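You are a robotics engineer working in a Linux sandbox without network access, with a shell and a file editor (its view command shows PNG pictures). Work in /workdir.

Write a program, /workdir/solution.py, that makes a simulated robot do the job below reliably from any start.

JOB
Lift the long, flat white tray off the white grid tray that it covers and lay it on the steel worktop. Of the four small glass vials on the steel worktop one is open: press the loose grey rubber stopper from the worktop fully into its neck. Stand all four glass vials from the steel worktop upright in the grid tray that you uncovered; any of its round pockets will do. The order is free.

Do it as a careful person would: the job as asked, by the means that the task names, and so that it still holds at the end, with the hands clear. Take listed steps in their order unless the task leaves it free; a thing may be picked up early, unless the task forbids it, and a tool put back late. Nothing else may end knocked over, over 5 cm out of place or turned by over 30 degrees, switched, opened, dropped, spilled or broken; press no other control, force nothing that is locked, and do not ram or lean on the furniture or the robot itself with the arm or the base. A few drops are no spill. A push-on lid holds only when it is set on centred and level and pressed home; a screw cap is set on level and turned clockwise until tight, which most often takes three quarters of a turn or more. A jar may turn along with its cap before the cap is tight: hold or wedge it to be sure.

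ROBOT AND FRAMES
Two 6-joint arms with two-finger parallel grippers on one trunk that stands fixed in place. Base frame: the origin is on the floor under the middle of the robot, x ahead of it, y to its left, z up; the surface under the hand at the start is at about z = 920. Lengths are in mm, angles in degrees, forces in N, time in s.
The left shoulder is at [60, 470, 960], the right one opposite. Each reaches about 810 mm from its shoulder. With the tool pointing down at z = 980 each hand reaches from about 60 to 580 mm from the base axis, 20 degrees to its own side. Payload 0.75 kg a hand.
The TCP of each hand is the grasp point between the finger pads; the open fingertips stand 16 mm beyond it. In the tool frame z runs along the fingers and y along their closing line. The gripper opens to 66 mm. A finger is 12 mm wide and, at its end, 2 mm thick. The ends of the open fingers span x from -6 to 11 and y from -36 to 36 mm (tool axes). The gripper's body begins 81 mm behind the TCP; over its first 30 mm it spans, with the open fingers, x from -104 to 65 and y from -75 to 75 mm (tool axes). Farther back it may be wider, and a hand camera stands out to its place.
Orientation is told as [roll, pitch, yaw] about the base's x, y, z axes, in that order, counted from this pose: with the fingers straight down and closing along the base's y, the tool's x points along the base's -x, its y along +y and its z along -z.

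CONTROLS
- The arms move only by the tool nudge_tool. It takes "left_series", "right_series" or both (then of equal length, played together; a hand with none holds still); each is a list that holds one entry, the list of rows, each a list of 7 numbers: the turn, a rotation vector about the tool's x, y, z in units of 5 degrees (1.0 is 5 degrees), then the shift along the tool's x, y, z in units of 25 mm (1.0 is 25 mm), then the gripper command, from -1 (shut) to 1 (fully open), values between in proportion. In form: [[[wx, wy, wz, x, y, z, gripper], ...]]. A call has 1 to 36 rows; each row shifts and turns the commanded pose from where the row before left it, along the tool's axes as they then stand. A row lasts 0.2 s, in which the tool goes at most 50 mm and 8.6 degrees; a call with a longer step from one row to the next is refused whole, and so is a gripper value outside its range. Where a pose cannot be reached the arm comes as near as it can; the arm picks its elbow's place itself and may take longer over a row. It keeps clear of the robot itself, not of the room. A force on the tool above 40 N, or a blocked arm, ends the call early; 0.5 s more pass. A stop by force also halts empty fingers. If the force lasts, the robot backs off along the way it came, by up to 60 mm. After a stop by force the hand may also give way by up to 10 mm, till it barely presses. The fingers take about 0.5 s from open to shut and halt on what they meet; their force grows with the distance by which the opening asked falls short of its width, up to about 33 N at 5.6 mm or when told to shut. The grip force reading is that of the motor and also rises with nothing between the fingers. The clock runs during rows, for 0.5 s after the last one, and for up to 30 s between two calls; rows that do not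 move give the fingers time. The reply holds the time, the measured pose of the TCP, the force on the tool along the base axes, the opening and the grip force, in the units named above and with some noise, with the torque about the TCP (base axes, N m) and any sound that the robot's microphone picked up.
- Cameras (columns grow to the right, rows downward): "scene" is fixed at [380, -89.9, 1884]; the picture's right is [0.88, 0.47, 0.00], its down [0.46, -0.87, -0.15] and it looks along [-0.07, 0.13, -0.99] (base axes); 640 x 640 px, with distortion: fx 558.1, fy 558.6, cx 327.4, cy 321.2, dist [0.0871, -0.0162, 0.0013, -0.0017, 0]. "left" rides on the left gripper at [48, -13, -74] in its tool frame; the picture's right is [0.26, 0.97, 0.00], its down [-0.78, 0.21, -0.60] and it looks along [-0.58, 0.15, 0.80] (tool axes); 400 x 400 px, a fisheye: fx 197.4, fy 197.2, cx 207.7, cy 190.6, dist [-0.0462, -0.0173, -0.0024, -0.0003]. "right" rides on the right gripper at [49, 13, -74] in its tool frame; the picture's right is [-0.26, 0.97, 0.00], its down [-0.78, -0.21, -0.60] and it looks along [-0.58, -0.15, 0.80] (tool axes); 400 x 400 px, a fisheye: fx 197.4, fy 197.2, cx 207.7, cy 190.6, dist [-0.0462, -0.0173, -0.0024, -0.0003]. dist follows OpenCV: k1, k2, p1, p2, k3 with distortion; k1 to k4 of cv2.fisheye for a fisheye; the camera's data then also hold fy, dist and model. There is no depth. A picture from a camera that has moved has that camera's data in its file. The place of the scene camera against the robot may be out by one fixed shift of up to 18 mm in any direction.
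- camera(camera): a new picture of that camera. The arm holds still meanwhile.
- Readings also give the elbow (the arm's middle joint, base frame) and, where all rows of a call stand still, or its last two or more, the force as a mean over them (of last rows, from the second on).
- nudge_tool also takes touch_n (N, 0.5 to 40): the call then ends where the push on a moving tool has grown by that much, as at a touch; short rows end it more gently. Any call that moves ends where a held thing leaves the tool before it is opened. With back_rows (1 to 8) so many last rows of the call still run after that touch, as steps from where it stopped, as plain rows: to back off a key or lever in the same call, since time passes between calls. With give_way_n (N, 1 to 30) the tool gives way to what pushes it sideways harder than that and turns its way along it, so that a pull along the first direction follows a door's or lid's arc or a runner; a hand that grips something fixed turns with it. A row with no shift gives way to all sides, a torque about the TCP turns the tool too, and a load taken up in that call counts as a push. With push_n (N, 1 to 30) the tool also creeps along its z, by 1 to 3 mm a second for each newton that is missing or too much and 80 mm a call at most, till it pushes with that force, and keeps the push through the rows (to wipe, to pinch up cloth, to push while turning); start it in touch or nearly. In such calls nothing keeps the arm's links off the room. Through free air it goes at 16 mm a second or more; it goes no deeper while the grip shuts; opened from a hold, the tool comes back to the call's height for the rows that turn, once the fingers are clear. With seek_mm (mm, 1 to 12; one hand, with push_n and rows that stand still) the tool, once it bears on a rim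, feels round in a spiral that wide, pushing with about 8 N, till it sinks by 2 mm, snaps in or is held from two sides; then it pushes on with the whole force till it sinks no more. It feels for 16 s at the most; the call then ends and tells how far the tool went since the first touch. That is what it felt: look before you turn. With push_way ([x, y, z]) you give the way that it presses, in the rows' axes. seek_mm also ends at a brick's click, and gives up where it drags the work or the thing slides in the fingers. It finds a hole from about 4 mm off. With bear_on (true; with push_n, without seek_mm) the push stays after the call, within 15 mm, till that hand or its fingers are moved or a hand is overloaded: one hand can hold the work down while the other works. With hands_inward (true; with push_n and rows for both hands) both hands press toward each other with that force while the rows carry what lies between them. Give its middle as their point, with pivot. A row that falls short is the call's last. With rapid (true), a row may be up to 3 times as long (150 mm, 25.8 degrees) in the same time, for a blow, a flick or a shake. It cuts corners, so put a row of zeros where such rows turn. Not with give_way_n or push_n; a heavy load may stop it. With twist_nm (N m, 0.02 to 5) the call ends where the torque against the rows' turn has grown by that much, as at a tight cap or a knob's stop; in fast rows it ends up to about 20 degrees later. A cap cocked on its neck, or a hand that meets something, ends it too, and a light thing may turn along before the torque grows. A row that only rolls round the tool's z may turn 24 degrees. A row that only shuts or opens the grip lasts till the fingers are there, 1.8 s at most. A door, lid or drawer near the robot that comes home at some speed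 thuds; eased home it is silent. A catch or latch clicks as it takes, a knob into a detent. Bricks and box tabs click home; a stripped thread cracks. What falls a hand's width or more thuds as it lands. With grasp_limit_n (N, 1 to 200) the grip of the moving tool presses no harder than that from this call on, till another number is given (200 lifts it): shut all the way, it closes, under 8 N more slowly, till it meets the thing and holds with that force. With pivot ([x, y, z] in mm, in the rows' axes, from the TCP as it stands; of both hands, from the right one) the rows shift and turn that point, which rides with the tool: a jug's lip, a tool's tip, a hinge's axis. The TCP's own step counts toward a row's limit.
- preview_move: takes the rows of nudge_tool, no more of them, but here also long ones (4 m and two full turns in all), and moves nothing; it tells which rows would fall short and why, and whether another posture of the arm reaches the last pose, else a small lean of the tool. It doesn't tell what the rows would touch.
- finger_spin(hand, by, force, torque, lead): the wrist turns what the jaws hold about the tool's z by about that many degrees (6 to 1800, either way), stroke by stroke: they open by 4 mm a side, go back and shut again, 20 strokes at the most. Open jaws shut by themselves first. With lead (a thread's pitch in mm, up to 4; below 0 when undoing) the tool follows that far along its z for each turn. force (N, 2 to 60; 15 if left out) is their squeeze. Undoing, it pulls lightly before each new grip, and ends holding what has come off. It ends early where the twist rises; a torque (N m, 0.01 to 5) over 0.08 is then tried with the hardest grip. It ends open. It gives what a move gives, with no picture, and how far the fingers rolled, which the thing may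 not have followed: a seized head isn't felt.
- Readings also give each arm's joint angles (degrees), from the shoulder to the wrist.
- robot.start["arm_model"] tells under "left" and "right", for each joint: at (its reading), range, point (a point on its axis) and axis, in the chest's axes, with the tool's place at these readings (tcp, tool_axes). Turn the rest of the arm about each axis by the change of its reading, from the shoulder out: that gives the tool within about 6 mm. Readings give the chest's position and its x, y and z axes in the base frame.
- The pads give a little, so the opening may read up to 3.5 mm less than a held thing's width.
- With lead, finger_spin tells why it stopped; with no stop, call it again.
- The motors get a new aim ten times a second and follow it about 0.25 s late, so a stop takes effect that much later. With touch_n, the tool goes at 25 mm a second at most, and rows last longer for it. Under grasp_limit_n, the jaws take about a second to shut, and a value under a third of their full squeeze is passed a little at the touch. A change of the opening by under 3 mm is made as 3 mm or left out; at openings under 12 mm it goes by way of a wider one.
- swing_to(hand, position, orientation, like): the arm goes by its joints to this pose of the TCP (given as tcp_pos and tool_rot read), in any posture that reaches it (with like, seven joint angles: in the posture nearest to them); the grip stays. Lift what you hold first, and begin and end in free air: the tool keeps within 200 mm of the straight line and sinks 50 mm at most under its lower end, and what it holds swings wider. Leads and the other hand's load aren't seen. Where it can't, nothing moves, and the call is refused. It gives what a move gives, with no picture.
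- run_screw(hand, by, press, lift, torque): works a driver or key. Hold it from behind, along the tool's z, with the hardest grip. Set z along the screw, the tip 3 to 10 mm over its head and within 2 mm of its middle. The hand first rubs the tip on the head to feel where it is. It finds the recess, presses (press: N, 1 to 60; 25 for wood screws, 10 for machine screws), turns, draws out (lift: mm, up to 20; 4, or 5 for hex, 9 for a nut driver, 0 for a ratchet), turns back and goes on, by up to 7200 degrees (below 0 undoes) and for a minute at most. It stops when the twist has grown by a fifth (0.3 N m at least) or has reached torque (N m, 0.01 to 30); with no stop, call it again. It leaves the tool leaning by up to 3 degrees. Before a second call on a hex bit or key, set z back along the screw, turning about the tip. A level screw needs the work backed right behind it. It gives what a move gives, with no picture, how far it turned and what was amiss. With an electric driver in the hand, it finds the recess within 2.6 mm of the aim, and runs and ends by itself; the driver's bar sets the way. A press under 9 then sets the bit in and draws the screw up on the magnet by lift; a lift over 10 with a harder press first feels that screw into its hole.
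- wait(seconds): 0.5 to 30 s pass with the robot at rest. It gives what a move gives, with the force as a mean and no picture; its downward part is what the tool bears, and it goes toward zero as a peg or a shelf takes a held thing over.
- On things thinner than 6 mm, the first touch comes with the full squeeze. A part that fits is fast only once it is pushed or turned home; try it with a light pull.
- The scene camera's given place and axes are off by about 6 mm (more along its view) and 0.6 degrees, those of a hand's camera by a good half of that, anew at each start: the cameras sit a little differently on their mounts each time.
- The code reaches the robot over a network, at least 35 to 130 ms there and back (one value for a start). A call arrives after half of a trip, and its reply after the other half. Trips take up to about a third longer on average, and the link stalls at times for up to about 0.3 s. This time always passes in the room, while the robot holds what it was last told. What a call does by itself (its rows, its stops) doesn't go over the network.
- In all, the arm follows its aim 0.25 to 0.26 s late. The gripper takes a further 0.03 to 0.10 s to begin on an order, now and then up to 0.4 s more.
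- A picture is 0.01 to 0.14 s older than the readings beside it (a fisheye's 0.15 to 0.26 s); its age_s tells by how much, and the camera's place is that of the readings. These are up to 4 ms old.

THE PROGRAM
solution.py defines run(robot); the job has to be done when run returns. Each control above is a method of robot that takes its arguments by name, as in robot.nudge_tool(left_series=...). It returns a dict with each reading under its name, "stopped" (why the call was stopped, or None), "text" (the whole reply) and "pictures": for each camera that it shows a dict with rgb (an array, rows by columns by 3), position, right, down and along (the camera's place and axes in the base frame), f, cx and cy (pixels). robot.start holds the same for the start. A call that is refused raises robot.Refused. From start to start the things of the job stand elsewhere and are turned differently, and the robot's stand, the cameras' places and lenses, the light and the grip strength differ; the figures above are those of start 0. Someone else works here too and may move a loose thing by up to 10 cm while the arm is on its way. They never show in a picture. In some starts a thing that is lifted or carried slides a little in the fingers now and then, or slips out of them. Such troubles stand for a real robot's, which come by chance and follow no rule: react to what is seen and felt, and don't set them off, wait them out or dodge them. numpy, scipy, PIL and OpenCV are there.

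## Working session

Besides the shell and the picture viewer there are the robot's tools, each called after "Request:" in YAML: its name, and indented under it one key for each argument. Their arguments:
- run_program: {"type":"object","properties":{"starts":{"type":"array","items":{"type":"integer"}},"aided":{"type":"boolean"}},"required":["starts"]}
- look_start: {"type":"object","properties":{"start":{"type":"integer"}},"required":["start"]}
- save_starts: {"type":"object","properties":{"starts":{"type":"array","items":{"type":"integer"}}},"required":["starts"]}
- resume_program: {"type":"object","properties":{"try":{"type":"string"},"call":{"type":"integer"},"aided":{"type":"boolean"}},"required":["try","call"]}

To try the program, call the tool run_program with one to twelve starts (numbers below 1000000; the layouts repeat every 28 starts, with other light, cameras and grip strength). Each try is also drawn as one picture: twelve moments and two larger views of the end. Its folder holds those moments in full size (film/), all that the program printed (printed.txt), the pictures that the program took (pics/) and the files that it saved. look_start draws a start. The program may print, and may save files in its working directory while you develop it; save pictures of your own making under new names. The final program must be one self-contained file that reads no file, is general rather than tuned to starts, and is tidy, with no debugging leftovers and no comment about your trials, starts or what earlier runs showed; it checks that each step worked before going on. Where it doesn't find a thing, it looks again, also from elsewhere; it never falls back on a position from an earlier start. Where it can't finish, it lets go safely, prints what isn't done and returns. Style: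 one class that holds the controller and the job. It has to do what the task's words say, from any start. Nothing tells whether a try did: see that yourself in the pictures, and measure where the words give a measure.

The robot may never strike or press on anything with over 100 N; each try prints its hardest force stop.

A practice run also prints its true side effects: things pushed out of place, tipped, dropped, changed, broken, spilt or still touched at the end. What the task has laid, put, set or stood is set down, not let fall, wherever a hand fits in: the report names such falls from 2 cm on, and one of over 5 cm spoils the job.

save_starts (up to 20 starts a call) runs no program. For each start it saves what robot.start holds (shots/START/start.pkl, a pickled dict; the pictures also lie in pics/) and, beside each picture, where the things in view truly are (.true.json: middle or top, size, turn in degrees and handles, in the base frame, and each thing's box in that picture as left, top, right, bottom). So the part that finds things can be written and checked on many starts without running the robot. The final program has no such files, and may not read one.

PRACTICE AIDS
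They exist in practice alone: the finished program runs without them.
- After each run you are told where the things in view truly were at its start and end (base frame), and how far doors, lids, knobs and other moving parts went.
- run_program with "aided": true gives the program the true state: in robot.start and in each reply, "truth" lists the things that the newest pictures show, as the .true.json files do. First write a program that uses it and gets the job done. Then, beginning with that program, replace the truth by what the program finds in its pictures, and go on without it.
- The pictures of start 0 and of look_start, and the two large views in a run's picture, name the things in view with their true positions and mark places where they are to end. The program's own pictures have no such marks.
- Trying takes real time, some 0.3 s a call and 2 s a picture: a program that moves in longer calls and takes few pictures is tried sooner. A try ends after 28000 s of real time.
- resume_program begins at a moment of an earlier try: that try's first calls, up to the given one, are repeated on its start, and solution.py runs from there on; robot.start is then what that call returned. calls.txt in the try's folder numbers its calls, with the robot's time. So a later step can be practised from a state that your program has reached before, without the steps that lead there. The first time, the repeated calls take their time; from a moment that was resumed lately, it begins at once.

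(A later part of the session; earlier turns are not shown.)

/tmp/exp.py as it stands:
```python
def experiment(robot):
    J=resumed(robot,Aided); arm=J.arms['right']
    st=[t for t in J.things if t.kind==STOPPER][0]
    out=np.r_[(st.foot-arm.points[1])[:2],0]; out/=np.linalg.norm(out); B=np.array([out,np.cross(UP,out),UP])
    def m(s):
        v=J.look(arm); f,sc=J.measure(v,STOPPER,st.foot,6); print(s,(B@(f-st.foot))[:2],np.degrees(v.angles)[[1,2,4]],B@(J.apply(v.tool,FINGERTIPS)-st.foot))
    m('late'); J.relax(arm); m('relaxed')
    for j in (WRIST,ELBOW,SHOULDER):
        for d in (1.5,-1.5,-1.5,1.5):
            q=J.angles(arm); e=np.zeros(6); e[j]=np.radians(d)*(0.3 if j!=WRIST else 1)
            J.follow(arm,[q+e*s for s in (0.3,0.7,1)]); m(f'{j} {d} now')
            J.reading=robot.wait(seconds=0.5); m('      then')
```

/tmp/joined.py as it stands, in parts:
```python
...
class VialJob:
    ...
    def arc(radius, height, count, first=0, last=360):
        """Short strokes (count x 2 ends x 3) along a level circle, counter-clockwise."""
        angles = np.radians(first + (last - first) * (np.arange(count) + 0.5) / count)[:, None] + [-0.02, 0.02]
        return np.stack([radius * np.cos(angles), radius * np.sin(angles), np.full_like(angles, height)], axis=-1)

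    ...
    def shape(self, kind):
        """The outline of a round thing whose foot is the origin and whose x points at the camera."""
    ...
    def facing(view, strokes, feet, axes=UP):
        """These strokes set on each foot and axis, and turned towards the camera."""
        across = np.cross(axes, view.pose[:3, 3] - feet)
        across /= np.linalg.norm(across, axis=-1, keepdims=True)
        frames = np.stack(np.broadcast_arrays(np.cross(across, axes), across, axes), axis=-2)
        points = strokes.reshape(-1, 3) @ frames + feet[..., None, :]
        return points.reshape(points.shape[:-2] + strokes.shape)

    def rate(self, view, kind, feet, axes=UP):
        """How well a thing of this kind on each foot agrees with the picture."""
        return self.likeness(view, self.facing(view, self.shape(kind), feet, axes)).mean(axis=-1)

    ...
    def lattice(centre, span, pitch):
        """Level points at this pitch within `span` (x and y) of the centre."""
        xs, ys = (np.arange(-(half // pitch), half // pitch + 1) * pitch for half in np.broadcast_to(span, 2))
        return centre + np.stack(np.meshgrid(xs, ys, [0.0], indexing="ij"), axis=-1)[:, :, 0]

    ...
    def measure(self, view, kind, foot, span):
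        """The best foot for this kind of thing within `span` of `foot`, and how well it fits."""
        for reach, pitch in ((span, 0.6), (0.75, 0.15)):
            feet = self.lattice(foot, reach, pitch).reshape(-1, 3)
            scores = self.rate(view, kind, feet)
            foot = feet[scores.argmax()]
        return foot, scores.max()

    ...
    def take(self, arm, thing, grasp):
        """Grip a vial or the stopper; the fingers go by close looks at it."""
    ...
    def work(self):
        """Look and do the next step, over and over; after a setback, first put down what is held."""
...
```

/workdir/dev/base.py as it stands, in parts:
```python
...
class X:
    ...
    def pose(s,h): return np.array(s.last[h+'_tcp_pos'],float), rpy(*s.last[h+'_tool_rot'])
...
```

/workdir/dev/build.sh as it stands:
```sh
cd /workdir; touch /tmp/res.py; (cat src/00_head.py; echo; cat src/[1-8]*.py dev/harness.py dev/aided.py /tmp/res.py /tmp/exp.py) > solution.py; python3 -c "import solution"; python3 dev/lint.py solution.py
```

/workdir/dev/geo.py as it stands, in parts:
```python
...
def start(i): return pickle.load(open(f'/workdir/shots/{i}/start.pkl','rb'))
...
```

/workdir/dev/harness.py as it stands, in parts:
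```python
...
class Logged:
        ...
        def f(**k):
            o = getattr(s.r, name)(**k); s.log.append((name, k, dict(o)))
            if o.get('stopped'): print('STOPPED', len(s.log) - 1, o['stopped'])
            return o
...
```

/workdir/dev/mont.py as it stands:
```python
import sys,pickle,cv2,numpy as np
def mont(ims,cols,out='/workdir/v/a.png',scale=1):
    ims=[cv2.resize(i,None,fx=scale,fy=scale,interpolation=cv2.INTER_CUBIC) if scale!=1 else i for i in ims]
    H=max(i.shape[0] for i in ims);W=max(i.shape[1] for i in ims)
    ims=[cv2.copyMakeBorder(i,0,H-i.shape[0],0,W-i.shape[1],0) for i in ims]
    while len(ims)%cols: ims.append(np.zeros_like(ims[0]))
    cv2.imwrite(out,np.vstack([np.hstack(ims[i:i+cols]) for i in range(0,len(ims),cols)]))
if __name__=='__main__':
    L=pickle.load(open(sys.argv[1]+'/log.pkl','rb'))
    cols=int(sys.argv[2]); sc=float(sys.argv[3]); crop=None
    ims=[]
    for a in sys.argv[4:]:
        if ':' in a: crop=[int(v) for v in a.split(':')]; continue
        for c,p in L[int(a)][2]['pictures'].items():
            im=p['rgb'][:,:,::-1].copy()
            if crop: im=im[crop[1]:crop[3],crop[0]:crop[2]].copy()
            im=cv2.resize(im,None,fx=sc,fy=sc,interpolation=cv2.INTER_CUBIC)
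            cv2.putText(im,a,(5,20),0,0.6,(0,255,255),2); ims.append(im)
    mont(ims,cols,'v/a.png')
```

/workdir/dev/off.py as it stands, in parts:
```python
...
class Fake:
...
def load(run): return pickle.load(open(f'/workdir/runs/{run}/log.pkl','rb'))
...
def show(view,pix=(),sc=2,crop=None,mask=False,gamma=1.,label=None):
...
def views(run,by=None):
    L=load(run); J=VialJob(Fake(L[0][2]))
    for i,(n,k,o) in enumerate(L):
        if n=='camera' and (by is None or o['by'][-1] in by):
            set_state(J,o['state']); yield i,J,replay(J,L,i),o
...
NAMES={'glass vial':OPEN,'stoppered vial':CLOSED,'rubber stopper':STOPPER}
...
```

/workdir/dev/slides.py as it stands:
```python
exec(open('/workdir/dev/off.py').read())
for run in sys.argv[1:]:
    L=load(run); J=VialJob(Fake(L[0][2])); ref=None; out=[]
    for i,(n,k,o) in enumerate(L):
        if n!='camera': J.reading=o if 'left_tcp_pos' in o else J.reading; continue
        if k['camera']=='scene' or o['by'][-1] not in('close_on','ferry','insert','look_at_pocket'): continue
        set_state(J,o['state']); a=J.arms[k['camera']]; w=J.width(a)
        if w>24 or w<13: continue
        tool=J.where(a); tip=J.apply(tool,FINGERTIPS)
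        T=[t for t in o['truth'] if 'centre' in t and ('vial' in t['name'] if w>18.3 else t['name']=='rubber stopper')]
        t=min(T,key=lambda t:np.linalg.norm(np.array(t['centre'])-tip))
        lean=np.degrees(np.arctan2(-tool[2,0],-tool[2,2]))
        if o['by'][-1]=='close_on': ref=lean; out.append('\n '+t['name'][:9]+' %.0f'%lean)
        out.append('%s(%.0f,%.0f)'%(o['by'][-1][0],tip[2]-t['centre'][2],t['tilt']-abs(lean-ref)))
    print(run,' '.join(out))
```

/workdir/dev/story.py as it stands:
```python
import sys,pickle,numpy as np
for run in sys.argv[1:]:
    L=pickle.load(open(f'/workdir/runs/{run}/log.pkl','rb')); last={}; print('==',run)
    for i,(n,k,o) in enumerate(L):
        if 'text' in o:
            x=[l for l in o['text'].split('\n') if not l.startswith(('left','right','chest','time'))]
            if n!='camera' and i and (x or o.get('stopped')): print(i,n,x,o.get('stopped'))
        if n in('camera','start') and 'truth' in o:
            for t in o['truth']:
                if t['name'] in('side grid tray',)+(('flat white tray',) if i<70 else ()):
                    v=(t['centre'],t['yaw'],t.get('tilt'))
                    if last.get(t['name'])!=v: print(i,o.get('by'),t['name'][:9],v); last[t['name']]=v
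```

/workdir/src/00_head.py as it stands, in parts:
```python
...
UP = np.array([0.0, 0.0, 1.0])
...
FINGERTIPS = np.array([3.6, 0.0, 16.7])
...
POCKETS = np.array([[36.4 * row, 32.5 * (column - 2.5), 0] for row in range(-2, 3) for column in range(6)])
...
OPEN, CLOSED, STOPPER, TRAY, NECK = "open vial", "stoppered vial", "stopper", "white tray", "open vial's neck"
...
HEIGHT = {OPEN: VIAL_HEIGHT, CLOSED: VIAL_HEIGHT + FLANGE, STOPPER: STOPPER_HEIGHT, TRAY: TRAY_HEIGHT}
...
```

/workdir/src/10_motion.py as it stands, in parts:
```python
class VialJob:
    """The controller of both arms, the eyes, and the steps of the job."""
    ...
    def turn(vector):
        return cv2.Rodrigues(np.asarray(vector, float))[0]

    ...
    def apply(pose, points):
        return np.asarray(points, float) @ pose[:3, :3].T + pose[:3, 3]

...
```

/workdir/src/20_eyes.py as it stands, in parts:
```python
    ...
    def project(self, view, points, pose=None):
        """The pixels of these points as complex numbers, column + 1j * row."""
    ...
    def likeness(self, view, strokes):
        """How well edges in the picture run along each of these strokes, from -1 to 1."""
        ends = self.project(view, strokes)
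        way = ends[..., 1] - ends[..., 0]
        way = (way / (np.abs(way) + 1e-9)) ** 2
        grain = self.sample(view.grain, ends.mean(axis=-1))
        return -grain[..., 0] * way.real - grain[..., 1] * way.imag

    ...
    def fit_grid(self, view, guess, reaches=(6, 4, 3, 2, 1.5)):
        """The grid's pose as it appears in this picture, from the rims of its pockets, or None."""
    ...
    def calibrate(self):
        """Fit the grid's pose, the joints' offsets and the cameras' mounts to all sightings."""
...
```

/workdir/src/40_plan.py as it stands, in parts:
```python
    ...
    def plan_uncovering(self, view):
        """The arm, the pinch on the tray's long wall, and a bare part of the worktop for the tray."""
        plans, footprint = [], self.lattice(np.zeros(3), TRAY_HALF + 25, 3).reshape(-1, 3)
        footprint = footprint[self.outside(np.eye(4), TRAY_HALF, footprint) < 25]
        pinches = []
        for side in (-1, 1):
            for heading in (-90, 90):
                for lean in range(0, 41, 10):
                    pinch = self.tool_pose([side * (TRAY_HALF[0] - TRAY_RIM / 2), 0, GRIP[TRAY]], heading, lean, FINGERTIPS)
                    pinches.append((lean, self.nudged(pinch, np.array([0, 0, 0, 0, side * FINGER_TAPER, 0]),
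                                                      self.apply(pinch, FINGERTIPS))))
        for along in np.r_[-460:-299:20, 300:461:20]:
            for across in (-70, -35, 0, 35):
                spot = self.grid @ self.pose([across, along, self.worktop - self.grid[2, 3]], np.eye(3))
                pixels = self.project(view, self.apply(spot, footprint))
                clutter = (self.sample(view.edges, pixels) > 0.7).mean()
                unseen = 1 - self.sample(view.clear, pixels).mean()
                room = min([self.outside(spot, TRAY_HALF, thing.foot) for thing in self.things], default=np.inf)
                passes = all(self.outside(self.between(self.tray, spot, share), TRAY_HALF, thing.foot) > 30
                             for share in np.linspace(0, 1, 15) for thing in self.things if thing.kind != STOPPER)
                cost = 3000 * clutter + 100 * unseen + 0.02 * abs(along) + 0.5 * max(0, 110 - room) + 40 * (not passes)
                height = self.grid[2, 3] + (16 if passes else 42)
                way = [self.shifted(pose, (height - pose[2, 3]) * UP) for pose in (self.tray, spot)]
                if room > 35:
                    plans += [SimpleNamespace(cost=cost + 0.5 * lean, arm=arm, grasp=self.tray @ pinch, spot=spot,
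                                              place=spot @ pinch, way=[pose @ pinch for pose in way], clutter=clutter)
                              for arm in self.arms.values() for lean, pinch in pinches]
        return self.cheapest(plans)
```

```bash
cd /workdir && sed -i 's/pixels) > 0.7).mean()/pixels) > 0.85).mean()/' src/40_plan.py && cat > dev/aided.py <<'E'
class Aided(Dev):
    def survey(self):
        v=super().survey()
        for n,k,o in self.robot.log[::-1]:
            if n=='camera':
                for t in o.get('truth',[]):
                    if t.get('tilt',0)>=8 and ('vial' in t['name'] or 'stopper' in t['name'] or 'white' in t['name']): print('TIPPED',t['name'],t['centre'],t['tilt'])
                break
        return v
    def calibrate_arm(self,arm):
        super().calibrate_arm(arm); r=self.calibrate()
        print('cal',arm.hand,len(arm.sightings),np.degrees(arm.offsets),self.grid[:3,3],'res',np.abs(r).max().round(1),(arm.mount-arm.camera)[:3,3])
E
cat > /tmp/exp_job.py <<'E'
def experiment(robot):
    import sys,io,contextlib
    class Tee(io.StringIO):
        def write(s,t): return super().write(t if t in('\n',' ') or not s.getvalue().endswith('\n') else '%d '%(len(robot.log)-1)+t)
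    buf=Tee(); buf.write('\n')
    try:
        with contextlib.redirect_stdout(buf): Aided(robot).work()
    finally:
        open('out.txt','w').write(buf.getvalue())
        print('\n'.join(l[:110] for l in buf.getvalue().split('\n') if l.partition(' ')[2].startswith(('Setback','STOPPED','TIPPED','Not done','LOST','GRID'))))
E
cp /tmp/exp_job.py /tmp/exp.py; : > /tmp/res.py; sh dev/build.sh
```

```text
(no output)
```

Request:
run_program:
  starts: [8,14,5]
  aided: true

```text
start 8: the program ran to its end; ended at 619 s after 353 calls; force stops 0; side effects: none; picture: runs/026_start8/film.png
truly, at the start (base frame, mm): flat white tray middle [430.0, 150.0, 957.0], turned -90.0 degrees; steel worktop top [426.0, 297.0, 920.0], turned -90.0 degrees; glass vial middle [449.0, -41.0, 944.0], turned 58.0 degrees; side grid tray middle [430.0, 150.0, 934.0], turned -90.0 degrees; stoppered vial middle [530.0, 350.0, 944.0], turned -90.0 degrees; stoppered vial middle [520.0, -50.0, 944.0], turned -90.0 degrees; stoppered vial middle [360.0, -150.0, 944.0], turned -90.0 degrees; rubber stopper middle [360.0, -150.0, 966.0], turned -90.0 degrees; rubber stopper middle [330.0, -50.0, 925.0], turned -90.0 degrees; rubber stopper middle [530.0, 350.0, 966.0], turned -90.0 degrees; rubber stopper middle [520.0, -50.0, 966.0], turned -90.0 degrees; lane stop peg middle [670.0, 455.0, 928.0], slid to 0.0 (shut 0.0, open 25.0)
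truly, at the end (base frame, mm): flat white tray middle [361.0, 530.0, 929.0], turned -90.0 degrees; steel worktop top [426.0, 297.0, 920.0], turned -90.0 degrees; glass vial middle [356.0, 72.0, 956.0], turned 75.0 degrees; side grid tray middle [427.0, 153.0, 934.0], turned -90.0 degrees; stoppered vial middle [500.0, 235.0, 956.0], turned -103.0 degrees; stoppered vial middle [428.0, 71.0, 956.0], turned -76.0 degrees; stoppered vial middle [506.0, 102.0, 958.0], turned -65.0 degrees; rubber stopper middle [356.0, 72.0, 978.0], turned -82.0 degrees; rubber stopper middle [428.0, 71.0, 978.0], turned -76.0 degrees; steel dish middle [330.0, -510.0, 929.0], turned -90.0 degrees; rubber stopper middle [500.0, 235.0, 978.0], turned -103.0 degrees; rubber stopper middle [514.0, 97.0, 979.0], turned -65.0 degrees
truly, parts that move: lane stop peg slides from 0 (shut) to 25 (open) mm: 0 at the start, 0 to 0 on the way, 0 at the end; infeed switch turns from 0 (shut) to 60 (open) degrees: 0 at the start, 0 to 0 on the way, 0 at the end; main switch turns from 0 (shut) to 60 (open) degrees: 60 at the start, 60 to 60 on the way, 60 at the end
301 GRID MOVED (np.float64(3.7719251947515295), np.float64(0.3560269621904015))
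301 TIPPED stoppered vial [506.0, 102.0, 958.0] 25
301 TIPPED rubber stopper [515.0, 97.0, 979.0] 25
339 TIPPED stoppered vial [506.0, 102.0, 958.0] 25
339 TIPPED rubber stopper [514.0, 97.0, 979.0] 25
353 TIPPED stoppered vial [506.0, 102.0, 958.0] 24
353 TIPPED rubber stopper [514.0, 97.0, 979.0] 24

start 14: the program ran to its end; ended at 548 s after 292 calls; force stops 0; side effects: none; picture: runs/026_start14/film.png
truly, at the start (base frame, mm): flat white tray middle [530.0, 50.0, 957.0], turned -90.0 degrees; steel worktop top [526.0, 197.0, 920.0], turned -90.0 degrees; glass vial middle [567.0, -298.0, 944.0], turned 68.0 degrees; side grid tray middle [530.0, 50.0, 934.0], turned -90.0 degrees; stoppered vial middle [630.0, 250.0, 944.0], turned -90.0 degrees; stoppered vial middle [620.0, -150.0, 944.0], turned -90.0 degrees; stoppered vial middle [460.0, -250.0, 944.0], turned -90.0 degrees; rubber stopper middle [460.0, -250.0, 966.0], turned -90.0 degrees; rubber stopper middle [430.0, -150.0, 925.0], turned -90.0 degrees; rubber stopper middle [620.0, -150.0, 966.0], turned -90.0 degrees; doser plunger middle [625.0, 750.0, 1138.0], slid to -0.0 (shut 0.0, open 20.0); digital scale middle [480.0, 970.0, 929.0], turned -90.0 degrees
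truly, at the end (base frame, mm): flat white tray middle [458.0, 412.0, 929.0], turned -90.0 degrees; steel worktop top [526.0, 197.0, 920.0], turned -90.0 degrees; glass vial middle [458.0, -30.0, 956.0], turned 96.0 degrees; side grid tray middle [530.0, 50.0, 934.0], turned -90.0 degrees; stoppered vial middle [529.0, 131.0, 956.0], turned -104.0 degrees; stoppered vial middle [531.0, -31.0, 956.0], turned -73.0 degrees; stoppered vial middle [458.0, 34.0, 956.0], turned -62.0 degrees; rubber stopper middle [458.0, 34.0, 978.0], turned -62.0 degrees; rubber stopper middle [458.0, -30.0, 978.0], turned -87.0 degrees; rubber stopper middle [529.0, 131.0, 978.0], turned -104.0 degrees
truly, parts that move: doser plunger slides from 0 (shut) to 20 (open) mm: -0 at the start, -0 to -0 on the way, -0 at the end; lane stop peg slides from 0 (shut) to 25 (open) mm: 0 at the start, 0 to 0 on the way, 0 at the end; infeed switch turns from 0 (shut) to 60 (open) degrees: 0 at the start, 0 to 0 on the way, 0 at the end; main switch turns from 0 (shut) to 60 (open) degrees: 60 at the start, 60 to 60 on the way, 60 at the end; outfeed switch turns from 0 (shut) to 60 (open) degrees: 0 at the start, 0 to 0 on the way, 0 at the end; fill button slides from 0 (shut) to 4 (open) mm: -0 at the start, -0 to -0 on the way, -0 at the end

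start 5: the program ran to its end; ended at 515 s after 289 calls; force stops 1, the hardest at 40 N; side effects: none; picture: runs/026_start5/film.png
truly, at the start (base frame, mm): flat white tray middle [430.0, 50.0, 957.0], turned -90.0 degrees; steel worktop top [427.0, 197.0, 920.0], turned -90.0 degrees; glass vial middle [317.0, -113.0, 944.0], turned 100.0 degrees; side grid tray middle [430.0, 50.0, 934.0], turned -90.0 degrees; stoppered vial middle [530.0, 250.0, 944.0], turned -90.0 degrees; stoppered vial middle [520.0, -150.0, 944.0], turned -90.0 degrees; stoppered vial middle [360.0, -250.0, 944.0], turned -90.0 degrees; rubber stopper middle [360.0, -250.0, 966.0], turned -90.0 degrees; rubber stopper middle [330.0, -150.0, 925.0], turned -90.0 degrees; rubber stopper middle [520.0, -150.0, 966.0], turned -90.0 degrees; rubber stopper middle [530.0, 250.0, 966.0], turned -90.0 degrees
truly, at the end (base frame, mm): flat white tray middle [358.0, 431.0, 929.0], turned -91.0 degrees; steel worktop top [427.0, 197.0, 920.0], turned -90.0 degrees; glass vial middle [356.0, -30.0, 956.0], turned 101.0 degrees; side grid tray middle [430.0, 50.0, 934.0], turned -90.0 degrees; stoppered vial middle [429.0, 131.0, 956.0], turned -108.0 degrees; stoppered vial middle [430.0, -32.0, 956.0], turned -74.0 degrees; stoppered vial middle [503.0, -32.0, 956.0], turned -82.0 degrees; rubber stopper middle [356.0, -30.0, 978.0], turned -80.0 degrees; rubber stopper middle [429.0, 131.0, 978.0], turned -108.0 degrees; rubber stopper middle [430.0, -32.0, 978.0], turned -74.0 degrees; rubber stopper middle [503.0, -32.0, 978.0], turned -82.0 degrees
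truly, parts that move: lane stop peg slides from 0 (shut) to 25 (open) mm: 0 at the start, 0 to 0 on the way, 0 at the end; infeed switch turns from 0 (shut) to 60 (open) degrees: 0 at the start, 0 to 0 on the way, 0 at the end
282 STOPPED 282 stopped in row 5 (right hand): the force on the tool passed its limit at 40 N (the readings ar
```

```bash
cd /workdir && cut -c1-200 runs/026_start8/out.txt | grep -v survey; python3 dev/slides.py 026_start8; python3 dev/story.py 026_start8; tail -12 runs/026_start5/out.txt | cut -c1-250
```

```text
7 tray [ 441.98  149.68  948.  ] 0.78 12
32 cal left 4 [-0.   -0.03 -0.02  1.13 -1.84 -0.33] [ 433.5   146.35  948.14] res 0.6 [-0.51 -0.98 -0.7 ]
35 tray [ 433.5   146.35  948.14] 0.78 12
38 tray check (np.float64(0.0), np.float64(1.9877583007051882e-16)) 0.63
43 tray check (np.float64(0.8000000000000114), np.float64(0.49999999999999983)) 0.63
44 width 10.5 [  3.45  40.04  32.88]
58 tray above 0.5483612399601725 [ 368.57  527.25  920.14] 0.0
65 tray [ 367.77  513.85  920.14] 0.59 30
65 filled [] 0.0
90 cal right 5 [-1.36 -0.12 -0.12  2.79  0.19  2.04] [ 436.03  149.9   948.16] res 0.7 [ 2.16 -0.6  -2.54]
93 tray [ 370.12  517.23  920.16] 0.6 30
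93 filled [] 0.0
93 stow open vial [451.4  -40.   920.16] right 0 36
96 measured open vial [ 2.4 -1.8  0. ] 0.69
99 measured open vial [-0.6   0.15  0.  ] 0.64
108 measured open vial [-0.6  -0.75  0.  ] 0.63
109 width 20.4 [13.39 -0.08 38.  ]
118 pocket [-0.19 -0.28 -0.3 ] 13
123 insert 0 8.0 -0.9 [-0.11 -0.01 -8.92]
128 above floor 0.4
134 tray [ 370.12  517.23  920.16] 0.59 30
134 filled [(0, np.float32(0.11))] 0.01
134 stow stoppered vial [523.25 -50.75 920.16] right 12 48
137 measured stoppered vial [ 0.9  -0.45  0.  ] 0.93
140 measured stoppered vial [-0.15  0.15  0.  ] 0.88
147 measured stoppered vial [ 1.2  0.   0. ] 0.78
148 width 20.7 [17.38 -0.56 37.96]
157 pocket [-0.29 -0.8   0.21] 21
163 insert 0 8.0 -2.7 [  0.39  -0.23 -10.69]
168 above floor 0.2
174 tray [ 369.32  517.23  920.16] 0.6 30
174 filled [(0, np.float32(0.12)), (12, np.float32(0.09))] 0.03
174 stow stoppered vial [ 538.3   349.55  920.16] left 29 5
177 measured stoppered vial [-2.55  0.15  0.  ] 0.9
180 measured stoppered vial [ 0.15  0.3   0.  ] 0.9
185 measured stoppered vial [ 0.3  0.   0. ] 0.89
186 width 20.1 [ 5.02 -0.17 42.45]
195 pocket [-0.74  0.99  0.49] 13
199 insert 0 8.0 -0.9 [ 0.42  0.39 -8.86]
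204 above floor 0.5
210 tray [ 370.12  517.23  920.16] 0.59 30
210 filled [(0, np.float32(0.12)), (12, np.float32(0.09)), (29, np.float32(0.16))] 0.03
210 stow stoppered vial [ 363.55 -148.95  920.16] left 25 59
213 measured stoppered vial [ 5.4  -1.65  0.  ] 0.7
216 measured stoppered vial [ 0.15 -0.75  0.  ] 0.71
222 measured stoppered vial [ 1.2  -1.95  0.  ] 0.55
223 width 20.1 [16.68 -0.49 34.61]
233 pocket [ 2.02  1.44 -0.56] 9
238 insert 0 8.0 6.4 [ 3.42 -2.95 -1.59]
247 insert -2.4 8.0 7.6 [-0.09 -0.93 -0.4 ]
261 insert 2.4 8.0 4.6 [ 5.53 -3.85 -3.42]
274 insert -4.8 8.0 6.2 [ 1.25 -1.59 -1.82]
288 insert 4.8 8.0 0.7 [ 5.46 -3.   -7.35]
295 above floor 2.7
301 GRID MOVED (np.float64(3.7719251947515295), np.float64(0.3560269621904015))
301 tray [ 369.32  514.73  920.16] 0.59 30
301 filled [(0, np.float32(0.11)), (12, np.float32(0.08)), (29, np.float32(0.16)), (25, np.float32(0.1))] 0.03
301 TIPPED stoppered vial [506.0, 102.0, 958.0] 25
301 TIPPED rubber stopper [515.0, 97.0, 979.0] 25
301 stopper [333.85 -49.05 920.16] left 42
304 measured stopper [ 3.   -1.05  0.  ] 0.88
307 measured stopper [ 1.2  0.   0. ] 0.84
313 measured stopper [ 0.15 -0.9   0.  ] 0.72
314 width 16.3 [  2.43   0.64  19.11]
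323 pocket [ 1.65 -0.7  -0.58] 21
323 vial [ 0.15  0.75  0.  ] 0.7
323 in hand [ 0.39  0.   -0.07] 0.55
331 insert 0 2.2 0.5 [ 0.7  -0.7  -1.68]
339 tray [ 369.32  513.93  920.16] 0.59 30
339 filled [(0, np.float32(0.07)), (12, np.float32(0.08)), (29, np.float32(0.16)), (25, np.float32(0.1))] 0.03
339 capped 0.33
339 TIPPED stoppered vial [506.0, 102.0, 958.0] 25
339 TIPPED rubber stopper [514.0, 97.0, 979.0] 25
342 pocket [ 1.45 -0.48 -0.33] 22
342 rests [ 0.75  0.45  2.  ] 0.71
347 press 22 True [ 0.51 -0.36 49.23]
353 tray [ 369.32  516.43  920.16] 0.59 30
353 filled [(0, np.float32(0.08)), (12, np.float32(0.08)), (29, np.float32(0.16)), (25, np.float32(0.1))] 0.03
353 capped 0.32
353 TIPPED stoppered vial [506.0, 102.0, 958.0] 24
353 TIPPED rubber stopper [514.0, 97.0, 979.0] 24
026_start8 
 glass via 25 c(-0,0) f(-1,0) l(-0,0) i(-1,-0) 
 stoppered 35 c(1,0) f(2,0) l(2,-0) i(2,0) 
 stoppered 0 c(2,0) f(2,-0) l(1,0) i(2,-0) 
 stoppered 40 c(-2,1) f(-2,0) l(-2,0) i(-2,11) i(-2,18) i(-1,22) i(-2,30) i(-2,28) 
 rubber st 10 c(-4,2) f(-4,1) l(-5,0) i(-4,1)
== 026_start8
0 None flat whit ([430.0, 150.0, 957.0], -90.0, 0)
0 None side grid ([430.0, 150.0, 934.0], -90.0, 0)
46 ['uncover_grid', 'close_on'] flat whit ([429.0, 150.0, 957.0], -90.0, 0)
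49 ['step', 'uncover_grid'] flat whit ([428.0, 150.0, 991.0], -90.0, 1)
52 ['step', 'uncover_grid'] flat whit ([363.0, 531.0, 998.0], -90.0, 0)
55 ['step', 'uncover_grid'] flat whit ([361.0, 530.0, 934.0], -90.0, 0)
60 ['step', 'uncover_grid'] flat whit ([361.0, 530.0, 930.0], -90.0, 0)
65 ['survey', 'locate_grid'] flat whit ([361.0, 530.0, 929.0], -90.0, 0)
249 ['stow', 'insert'] side grid ([429.0, 151.0, 934.0], -90.0, 0)
276 ['stow', 'insert'] side grid ([428.0, 152.0, 934.0], -90.0, 0)
290 ['stow', 'insert'] side grid ([427.0, 152.0, 934.0], -90.0, 0)
301 ['survey', 'locate_grid'] side grid ([427.0, 153.0, 934.0], -90.0, 0)
347 nudge_tool ['heard: snap'] None
273 filled [(0, np.float32(0.22)), (12, np.float32(0.19)), (17, np.float32(0.27)), (24, np.float32(0.17))] 0.04
273 capped 0.4
273 survey [('stoppered', [358.0, -32.0], 0, 0.79), ('stoppered', [431.0, -34.0], 12, 0.82), ('stoppered', [435.0, 129.0], 17, 0.86), ('stoppered', [504.0, -35.0], 24, 0.84)]
276 pocket [ 0.37 -1.59 -0.07] 18
276 rests [ 0.   -0.45  2.  ] 0.66
281 press 22 False [  0.89   0.21  49.88]
282 STOPPED 282 stopped in row 5 (right hand): the force on the tool passed its limit at 40 N (the readings are from after the stop); the commanded pose is now the measured one
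283 press 26 True [ 0.86 -0.38 51.1 ]
289 tray [ 370.59  416.85  920.56] 0.57 28
289 filled [(0, np.float32(0.22)), (12, np.float32(0.19)), (17, np.float32(0.27)), (24, np.float32(0.17))] 0.04
289 capped 0.39
289 survey [('stoppered', [358.0, -32.0], 0, 0.79), ('stoppered', [431.0, -34.0], 12, 0.82), ('stoppered', [435.0, 129.0], 17, 0.86), ('stoppered', [504.0, -35.0], 24, 0.84)]
```

```bash
cd /workdir && cat > dev/case.py <<'E'
exec(open('/workdir/dev/off.py').read())
run=sys.argv[1]; idx=[int(a) for a in sys.argv[2:]]; ims=[]
for i,J,v,o in views(run):
    if i not in idx: continue
    T=[t for t in o.get('truth',[]) if 'centre' in t]; P=[]
    if v.arm:
        tip=J.apply(v.tool,FINGERTIPS); G=[t for t in T if t['name']=='side grid tray']
        near=sorted([t for t in T if t['name'] in NAMES],key=lambda t:np.linalg.norm(t['centre']-tip))[:2]
        print(i,o['by'][-1],'tip',tip,'w',v.opening,[(t['name'][:9],t['centre'],t['tilt']) for t in near],'grid est-true',J.grid[:2,3]-G[0]['centre'][:2] if G else None)
        P=[J.project(v,J.apply(J.grid,(POCKETS[:,None]+J.arc(14.4,0,12).mean(1))))]
    ims.append(show(v,P,sc=1.5 if v.arm else 1,label=i))
mont(ims,3 if len(ims)!=4 else 2)
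E
python3 dev/case.py 026_start8 222 225 233 240 249 290
```

```text
222 remeasure tip [ 369.1  -152.34  942.02] w 40.1 [('stoppered', [360.0, -150.0, 944.0], 0), ('rubber st', [360.0, -150.0, 966.0], 0)] grid est-true [ 6.03 -0.1 ]
225 close_on tip [ 370.06 -152.    942.2 ] w 20.1 [('stoppered', [361.0, -149.0, 944.0], 1), ('rubber st', [361.0, -149.0, 966.0], 1)] grid est-true [ 6.03 -0.1 ]
233 look_at_pocket tip [ 507.44  100.39  979.62] w 20.1 [('stoppered', [498.0, 102.0, 982.0], 3), ('rubber st', [497.0, 103.0, 1004.0], 3)] grid est-true [ 6.03 -0.1 ]
240 insert tip [ 512.62  100.26  967.88] w 20.1 [('stoppered', [504.0, 101.0, 970.0], 13), ('rubber st', [508.0, 99.0, 991.0], 13)] grid est-true [ 6.03 -0.1 ]
249 insert tip [ 509.14  101.85  969.12] w 20.1 [('stoppered', [501.0, 102.0, 971.0], 19), ('rubber st', [507.0, 98.0, 992.0], 19)] grid est-true [ 7.03 -1.1 ]
290 insert tip [ 514.25   99.96  962.24] w 20.1 [('stoppered', [507.0, 100.0, 964.0], 30), ('rubber st', [516.0, 94.0, 983.0], 30)] grid est-true [ 9.03 -2.1 ]
```

View /workdir/v/a.png

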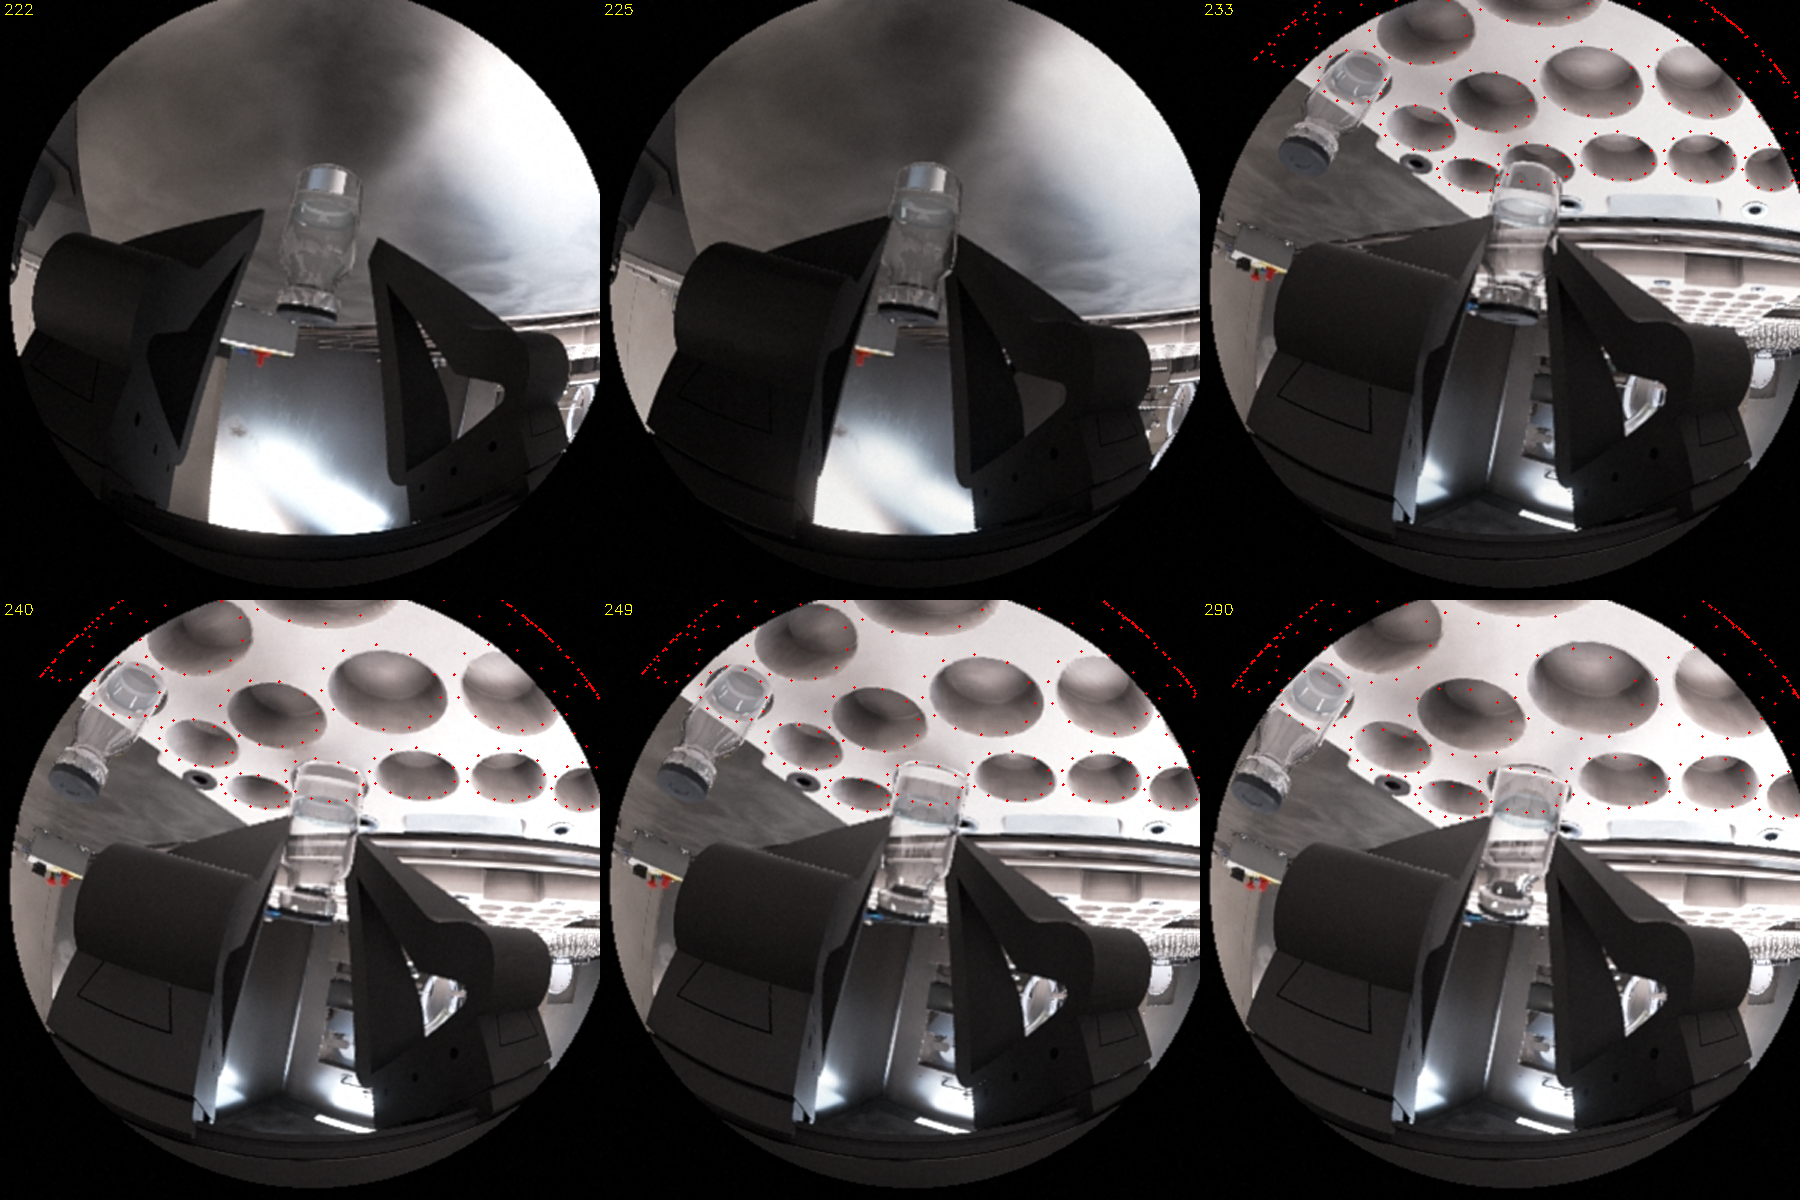

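```bash
cd /workdir && cat > dev/ds_take.py <<'E'
# take sequences: three looks, the look after closing, the look over the pocket, with the true in-hand pose
exec(open('/workdir/dev/off.py').read())
import copy
out=pickle.load(open('/tmp/take.pkl','rb')) if os.path.exists('/tmp/take.pkl') else []
done={d['run'] for d in out}
for run in sys.argv[1:]:
    if run in done: continue
    cur=None
    for i,J,v,o in views(run,['remeasure','close_on','look_at_pocket']):
        by=o['by'][-1]; v.arm=copy.copy(v.arm); v.picture=dict(v.picture)
        if 'truth' not in o: break
        T=[t for t in o['truth'] if 'centre' in t]; tip=J.apply(v.tool,FINGERTIPS)
        if by=='remeasure':
            if cur is None or len(cur['looks'])==3 or i-cur['i']>25: cur=dict(run=run,looks=[],feet=[])
            th=min([t for t in J.things if t.pocket is None],key=lambda t:np.linalg.norm((t.foot-tip)[:2]))
            cur['looks'].append(v); cur['feet'].append(th.foot.copy()); cur['kind']=th.kind; cur['i']=i
        elif cur and len(cur['looks'])==3 and by=='close_on': cur['closed']=v
        elif cur and 'closed' in cur and by=='look_at_pocket' and v.opening<24:
            seen=J.fit_grid(v,J.grid); G=[t for t in T if t['name']=='side grid tray']
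            if seen is None or not G: cur=None; continue
            M=J.pose(np.array(G[0]['centre'])+[0,0,14],J.turn(np.radians(G[0]['yaw']+90)*UP))
            tool=M@np.linalg.inv(seen)@v.tool; tt=J.apply(tool,FINGERTIPS)
            t=min([t for t in T if NAMES.get(t['name'])==cur['kind']],key=lambda t:np.linalg.norm(t['centre']-tt))
            cur.update(over=v,true=J.apply(np.linalg.inv(tool),np.array(t['centre'])),tilt=t['tilt'],n=(v.pockets>.5).sum(),grid=J.grid)
            out.append(cur); cur=None
pickle.dump(out,open('/tmp/take.pkl','wb')); print(len(out))
E
rm -f /tmp/take.pkl /tmp/scene.pkl /tmp/pocket.pkl; python3 dev/ds_take.py 021_start1 022_start10 022_start12 022_start14 022_start19 022_start5 022_start8 026_start8 026_start14 026_start5
cat > /tmp/a.py <<'E'
exec(open('/workdir/dev/off.py').read())
J=VialJob(Fake(start(0))); E={}
def joint(views,kind,foot,span,zs,prior=0.):
    z0=foot[2]
    for reach,pitch,dz in ((span,0.6,zs),(0.75,0.2,0.6 if zs else 0)):
        feet=(J.lattice(foot,reach,pitch).reshape(-1,1,3)+np.outer(np.arange(-dz,dz+.01,pitch),UP)).reshape(-1,3)
        s=np.mean([J.rate(v,kind,feet) for v in views],axis=0)-prior*(feet[:,2]-z0)**2; foot=feet[s.argmax()]
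    return foot,s.max()
for d in sorted(pickle.load(open('/tmp/take.pkl','rb')),key=lambda d:(d['kind']==STOPPER,d['closed'].tool[2,0]*-1)):
    k=d['kind']; L=d['looks']; f=d['feet'][2]; c=d['closed']; lean=np.degrees(np.arcsin(-c.tool[2,0]))
    ax=c.tool[2,:3]; ahead=np.cross([0,1,0],ax); o=[]
    for name,(V,zs) in dict(second=(L[1:2],0),third=(L[2:],0),third3d=(L[2:],3.6),two3d=(L[1:],3.6),all3d=(L,3.6)).items():
        e,s=joint(V,k,f,4.8,zs); err=J.apply(np.linalg.inv(c.tool),e+(24 if k!=STOPPER else 5)*UP)-d['true']
        o.append('%5.1f %4.1f'%(err@ahead,err@ax)); E.setdefault((k==STOPPER,name),[]).append((err@ahead,err@ax))
    print(d['run'][4:].ljust(8),k[:9].ljust(9),'%3.0f'%lean,'n%2d'%d['n'],' |'.join(o),'dz %.1f s %.2f'%(e[2]-f[2],s))
for k,v in E.items(): print(k,np.mean(v,0),np.std(v,0),np.abs(v).max(0))
E
python3 /tmp/a.py
```

```text
39
start10  stoppered  -0 n 9   0.5 -1.0 |  0.4 -1.0 |  0.3 -0.8 |  0.4 -1.0 |  0.5 -1.2 dz -0.2 s 0.89
start12  stoppered  -0 n12   0.3  0.1 |  0.7  0.1 |  1.0 -0.7 |  0.7 -0.5 |  0.8 -0.7 dz -0.8 s 0.89
start5   open vial  -0 n10   0.0  0.6 |  1.0  0.6 |  0.4 -3.6 |  1.4 -3.6 |  1.5 -3.6 dz -4.2 s 0.52
start5   open vial  -0 n10  -0.6  0.5 |  0.2  0.5 |  0.2 -3.7 |  0.4 -3.7 |  0.7 -3.7 dz -4.2 s 0.50
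start8   stoppered   0 n13  -0.5 -0.9 | -0.3 -0.9 | -0.1 -1.1 | -0.1 -1.3 | -0.3 -1.3 dz -0.4 s 0.90
start5   stoppered   0 n13  -0.3 -1.4 |  0.3 -1.4 |  0.1 -0.8 |  0.0 -0.8 | -0.5 -0.2 dz 1.2 s 0.85
start5   stoppered   0 n14   0.7 -1.3 |  0.9 -1.3 |  0.7 -0.5 |  0.3 -0.1 |  0.7 -0.7 dz 0.6 s 0.86
start10  open vial   0 n14  -0.4 -0.9 |  0.3 -0.9 |  0.1 -3.9 |  0.5 -4.9 |  1.2 -4.5 dz -3.6 s 0.55
start12  open vial   0 n10  -0.5 -1.1 | -0.8 -1.1 |  0.5 -5.3 |  0.5 -5.3 |  0.5 -5.3 dz -4.2 s 0.50
start19  open vial   1 n10   1.7  0.6 |  1.1  0.6 |  0.5  1.8 |  2.6 -3.6 |  2.6 -3.6 dz -4.2 s 0.54
start10  stoppered   5 n13  -0.2 -0.7 | -0.1 -0.7 | -0.1 -0.7 |  0.0 -0.7 | -0.3 -0.1 dz 0.6 s 0.87
start5   stoppered  10 n 9   1.1 -1.0 | -0.6 -1.0 |  0.9 -2.8 |  1.7 -3.4 |  0.8 -2.2 dz -1.2 s 0.80
start10  stoppered  10 n10  -0.5  1.1 | -0.6  1.1 |  1.1 -1.3 |  1.0 -0.9 |  1.1 -1.3 dz -2.4 s 0.89
start5   stoppered  10 n11   0.7 -2.2 |  1.1 -2.2 |  1.1 -2.2 |  1.1 -2.2 |  0.9 -2.2 dz 0.0 s 0.85
start14  open vial  14 n10   0.4  0.4 | -0.5  0.4 |  1.2 -3.8 |  1.0 -3.8 |  1.2 -3.8 dz -4.2 s 0.42
start19  stoppered  15 n14  -0.8 -1.0 | -0.8 -1.0 | -0.5 -1.2 | -0.5 -1.2 | -0.5 -1.2 dz -0.2 s 0.89
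start14  open vial  15 n10   0.4 -0.4 | -0.7 -0.4 | -0.7 -0.4 |  0.5 -1.6 |  1.4 -4.6 dz -4.2 s 0.42
start19  stoppered  15 n16  -0.6 -1.4 |  0.1 -1.4 | -0.6 -1.0 | -0.3 -1.6 | -0.5 -1.6 dz -0.2 s 0.85
start12  stoppered  15 n14   0.8 -0.2 |  0.4 -0.2 |  0.9 -0.6 |  1.7 -1.4 |  0.3 -0.2 dz 0.0 s 0.86
start5   stoppered  20 n14   0.2 -0.7 | -0.1 -0.7 |  0.8 -1.5 |  1.1 -1.9 |  1.1 -1.7 dz -1.0 s 0.86
start14  stoppered  20 n17  -0.0 -0.2 | -0.2 -0.2 |  0.4 -0.8 |  0.6 -0.8 |  0.5 -0.8 dz -0.6 s 0.83
start14  stoppered  20 n18   1.6 -1.1 |  1.4 -1.1 |  1.2 -0.9 |  1.3 -0.9 |  1.1 -0.9 dz 0.2 s 0.84
start8   open vial  25 n13  -1.3 -0.2 | -0.6 -0.2 | -0.1 -0.4 | -0.7 -0.2 |  0.2 -0.6 dz -0.4 s 0.61
start8   open vial  25 n13  -0.0  0.6 | -1.0  0.6 | -0.7  0.4 |  0.4 -0.2 |  0.7 -0.2 dz -0.8 s 0.63
start19  stoppered  25 n17   0.4  1.3 |  0.8  1.3 |  0.8  1.3 |  0.6  1.3 |  0.2  1.5 dz 0.2 s 0.90
start12  stoppered  25 n18  -0.4 -0.8 | -0.5 -0.8 |  2.0 -2.8 |  1.4 -2.6 |  1.0 -2.4 dz -1.6 s 0.90
start5   stoppered  25 n13   0.8 -1.4 |  0.6 -1.4 |  0.6 -1.4 |  1.0 -1.6 |  1.0 -1.6 dz -0.2 s 0.88
start8   stoppered  25 n 8   1.9  0.5 | -1.4  0.5 |  0.5 -0.7 |  3.2 -1.7 |  1.8 -1.1 dz -1.6 s 0.81
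start14  stoppered  29 n17  -2.2  0.5 | -1.1  0.5 | -0.4  0.1 | -1.3  0.1 | -0.8 -0.1 dz -0.6 s 0.77
start14  stoppered  30 n18  -0.9  1.9 |  0.0  1.9 |  0.3  1.1 | -0.1  1.3 | -0.1  1.3 dz -0.6 s 0.83
start14  stoppered  30 n24  -0.7  1.1 | -1.2  1.1 |  1.2 -0.5 |  0.9 -0.3 |  0.4 -0.1 dz -1.2 s 0.89
start8   stoppered  35 n21   0.3  0.2 |  1.2  0.2 |  1.9  0.0 |  0.9  0.0 |  0.7  0.0 dz -0.2 s 0.84
start8   stoppered  40 n 9   1.5 -0.2 |  3.8 -0.2 | -1.2  0.6 | -0.1  0.4 |  0.3  0.2 dz 0.4 s 0.65
start5   stopper    -0 n11   0.5 -0.7 |  0.2 -0.7 |  1.4 -3.7 |  1.7 -4.3 |  2.1 -4.9 dz -4.2 s 0.85
start10  stopper    -0 n16   0.4 -2.0 |  0.5 -2.0 |  2.0 -5.0 |  1.7 -4.6 |  1.6 -4.4 dz -2.4 s 0.83
start19  stopper     0 n 9   0.5  0.3 |  0.3  0.3 |  0.9 -0.7 |  1.2 -1.5 |  1.1 -1.1 dz -1.4 s 0.88
start12  stopper     5 n10   3.6 -0.8 |  2.0 -0.8 |  3.6 -3.8 |  5.0 -5.0 |  3.9 -3.6 dz -2.8 s 0.78
start8   stopper    10 n21  -0.6 -1.4 |  0.4 -1.4 |  3.1 -5.0 |  2.8 -5.0 |  2.3 -4.6 dz -3.2 s 0.79
start14  stopper    20 n11  -0.3  0.0 |  0.5  0.0 |  1.5 -1.0 |  3.6 -3.4 |  2.2 -2.0 dz -2.0 s 0.77
(False, 'second') [ 0.1  -0.26] [ 0.88  0.93] [ 2.23  2.19]
(False, 'third') [ 0.12 -0.26] [ 1.    0.93] [ 3.83  2.19]
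(False, 'third3d') [ 0.43 -1.15] [ 0.72  1.59] [ 2.01  5.29]
(False, 'two3d') [ 0.67 -1.47] [ 0.87  1.61] [ 3.19  5.29]
(False, 'all3d') [ 0.6  -1.46] [ 0.72  1.65] [ 2.56  5.29]
(True, 'second') [ 0.7  -0.76] [ 1.38  0.8 ] [ 3.65  2.04]
(True, 'third') [ 0.65 -0.76] [ 0.6  0.8] [ 1.98  2.04]
(True, 'third3d') [ 2.09 -3.2 ] [ 0.97  1.76] [ 3.65  5.04]
(True, 'two3d') [ 2.68 -3.96] [ 1.31  1.25] [ 5.01  5.  ]
(True, 'all3d') [ 2.19 -3.43] [ 0.87  1.44] [ 3.91  4.92]
```

```bash
cd /workdir && cat > /tmp/a.py <<'E'
exec(open('/workdir/dev/off.py').read())
J=VialJob(Fake(start(0))); D=pickle.load(open('/tmp/take.pkl','rb')); ims=[]
for k in (OPEN,STOPPER,CLOSED):
    V=[]
    for d in D:
        if d['kind']!=k: continue
        f=J.apply(d['closed'].tool,d['true'])-(24 if k!=STOPPER else 5)*UP
        f0=f.copy(); f,s=J.measure(d['looks'][2],k,np.r_[f[:2],(f[2]+d['feet'][2][2])/2],1.2)
        for v in d['looks']: V.append((v,f))
        if len(ims)<{OPEN:12,STOPPER:18,CLOSED:24}[k] and (k!=OPEN or len(V)%2):
            for v in (d['looks'][0],d['looks'][2]):
                p=J.project(v,f+HEIGHT[k]/2*UP); ims.append(show(v,[J.project(v,J.facing(v,J.shape(k),f).mean(1))],sc=2.4,crop=(p.real-60,p.imag-65,p.real+60,p.imag+65),gamma=.7))
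    rs=np.arange(4,13.6,0.25); zs=np.arange(-1,HEIGHT[k]+2,0.5)
    for name,(a,b) in dict(near=(-75,75),far=(105,255)).items():
        S=np.array([[J.arc(r,z,10,a,b) for z in zs] for r in rs])
        M=np.mean([J.likeness(v,J.facing(v,S,f)).mean(-1) for v,f in V],0)
        pk=np.argwhere((M==ndimage.maximum_filter(M,5))&(M>0.3))
        print(k,name,[(rs[i].item(),zs[j].item(),round(float(M[i,j]),2)) for i,j in sorted(pk,key=lambda p:-M[p[0],p[1]])[:9]])
mont(ims,6)
E
python3 /tmp/a.py
```

```text
open vial near [(12.0, 1.0, 0.85), (8.25, 45.5, 0.52), (7.25, 41.5, 0.47), (9.25, 13.5, 0.46), (7.5, -1.0, 0.46), (12.25, 25.0, 0.4), (11.5, 20.5, 0.4), (12.0, 22.5, 0.39)]
open vial far [(5.5, 39.5, 0.52), (7.75, 41.5, 0.49), (11.5, 34.5, 0.45), (11.0, 2.0, 0.44), (12.5, 31.5, 0.43)]
stopper near [(9.25, 10.5, 0.71), (8.0, 8.0, 0.69), (12.5, -1.0, 0.33)]
stopper far [(9.5, 9.0, 0.92), (4.25, 10.0, 0.78)]
stoppered vial near [(12.25, 1.5, 0.88), (9.5, 48.5, 0.87), (8.25, 50.5, 0.78), (8.75, 12.5, 0.74), (5.0, 41.0, 0.65), (11.75, 16.0, 0.49)]
stoppered vial far [(9.0, 51.0, 0.85), (4.25, 51.5, 0.78), (9.75, 8.0, 0.65), (7.0, 17.5, 0.37)]
```

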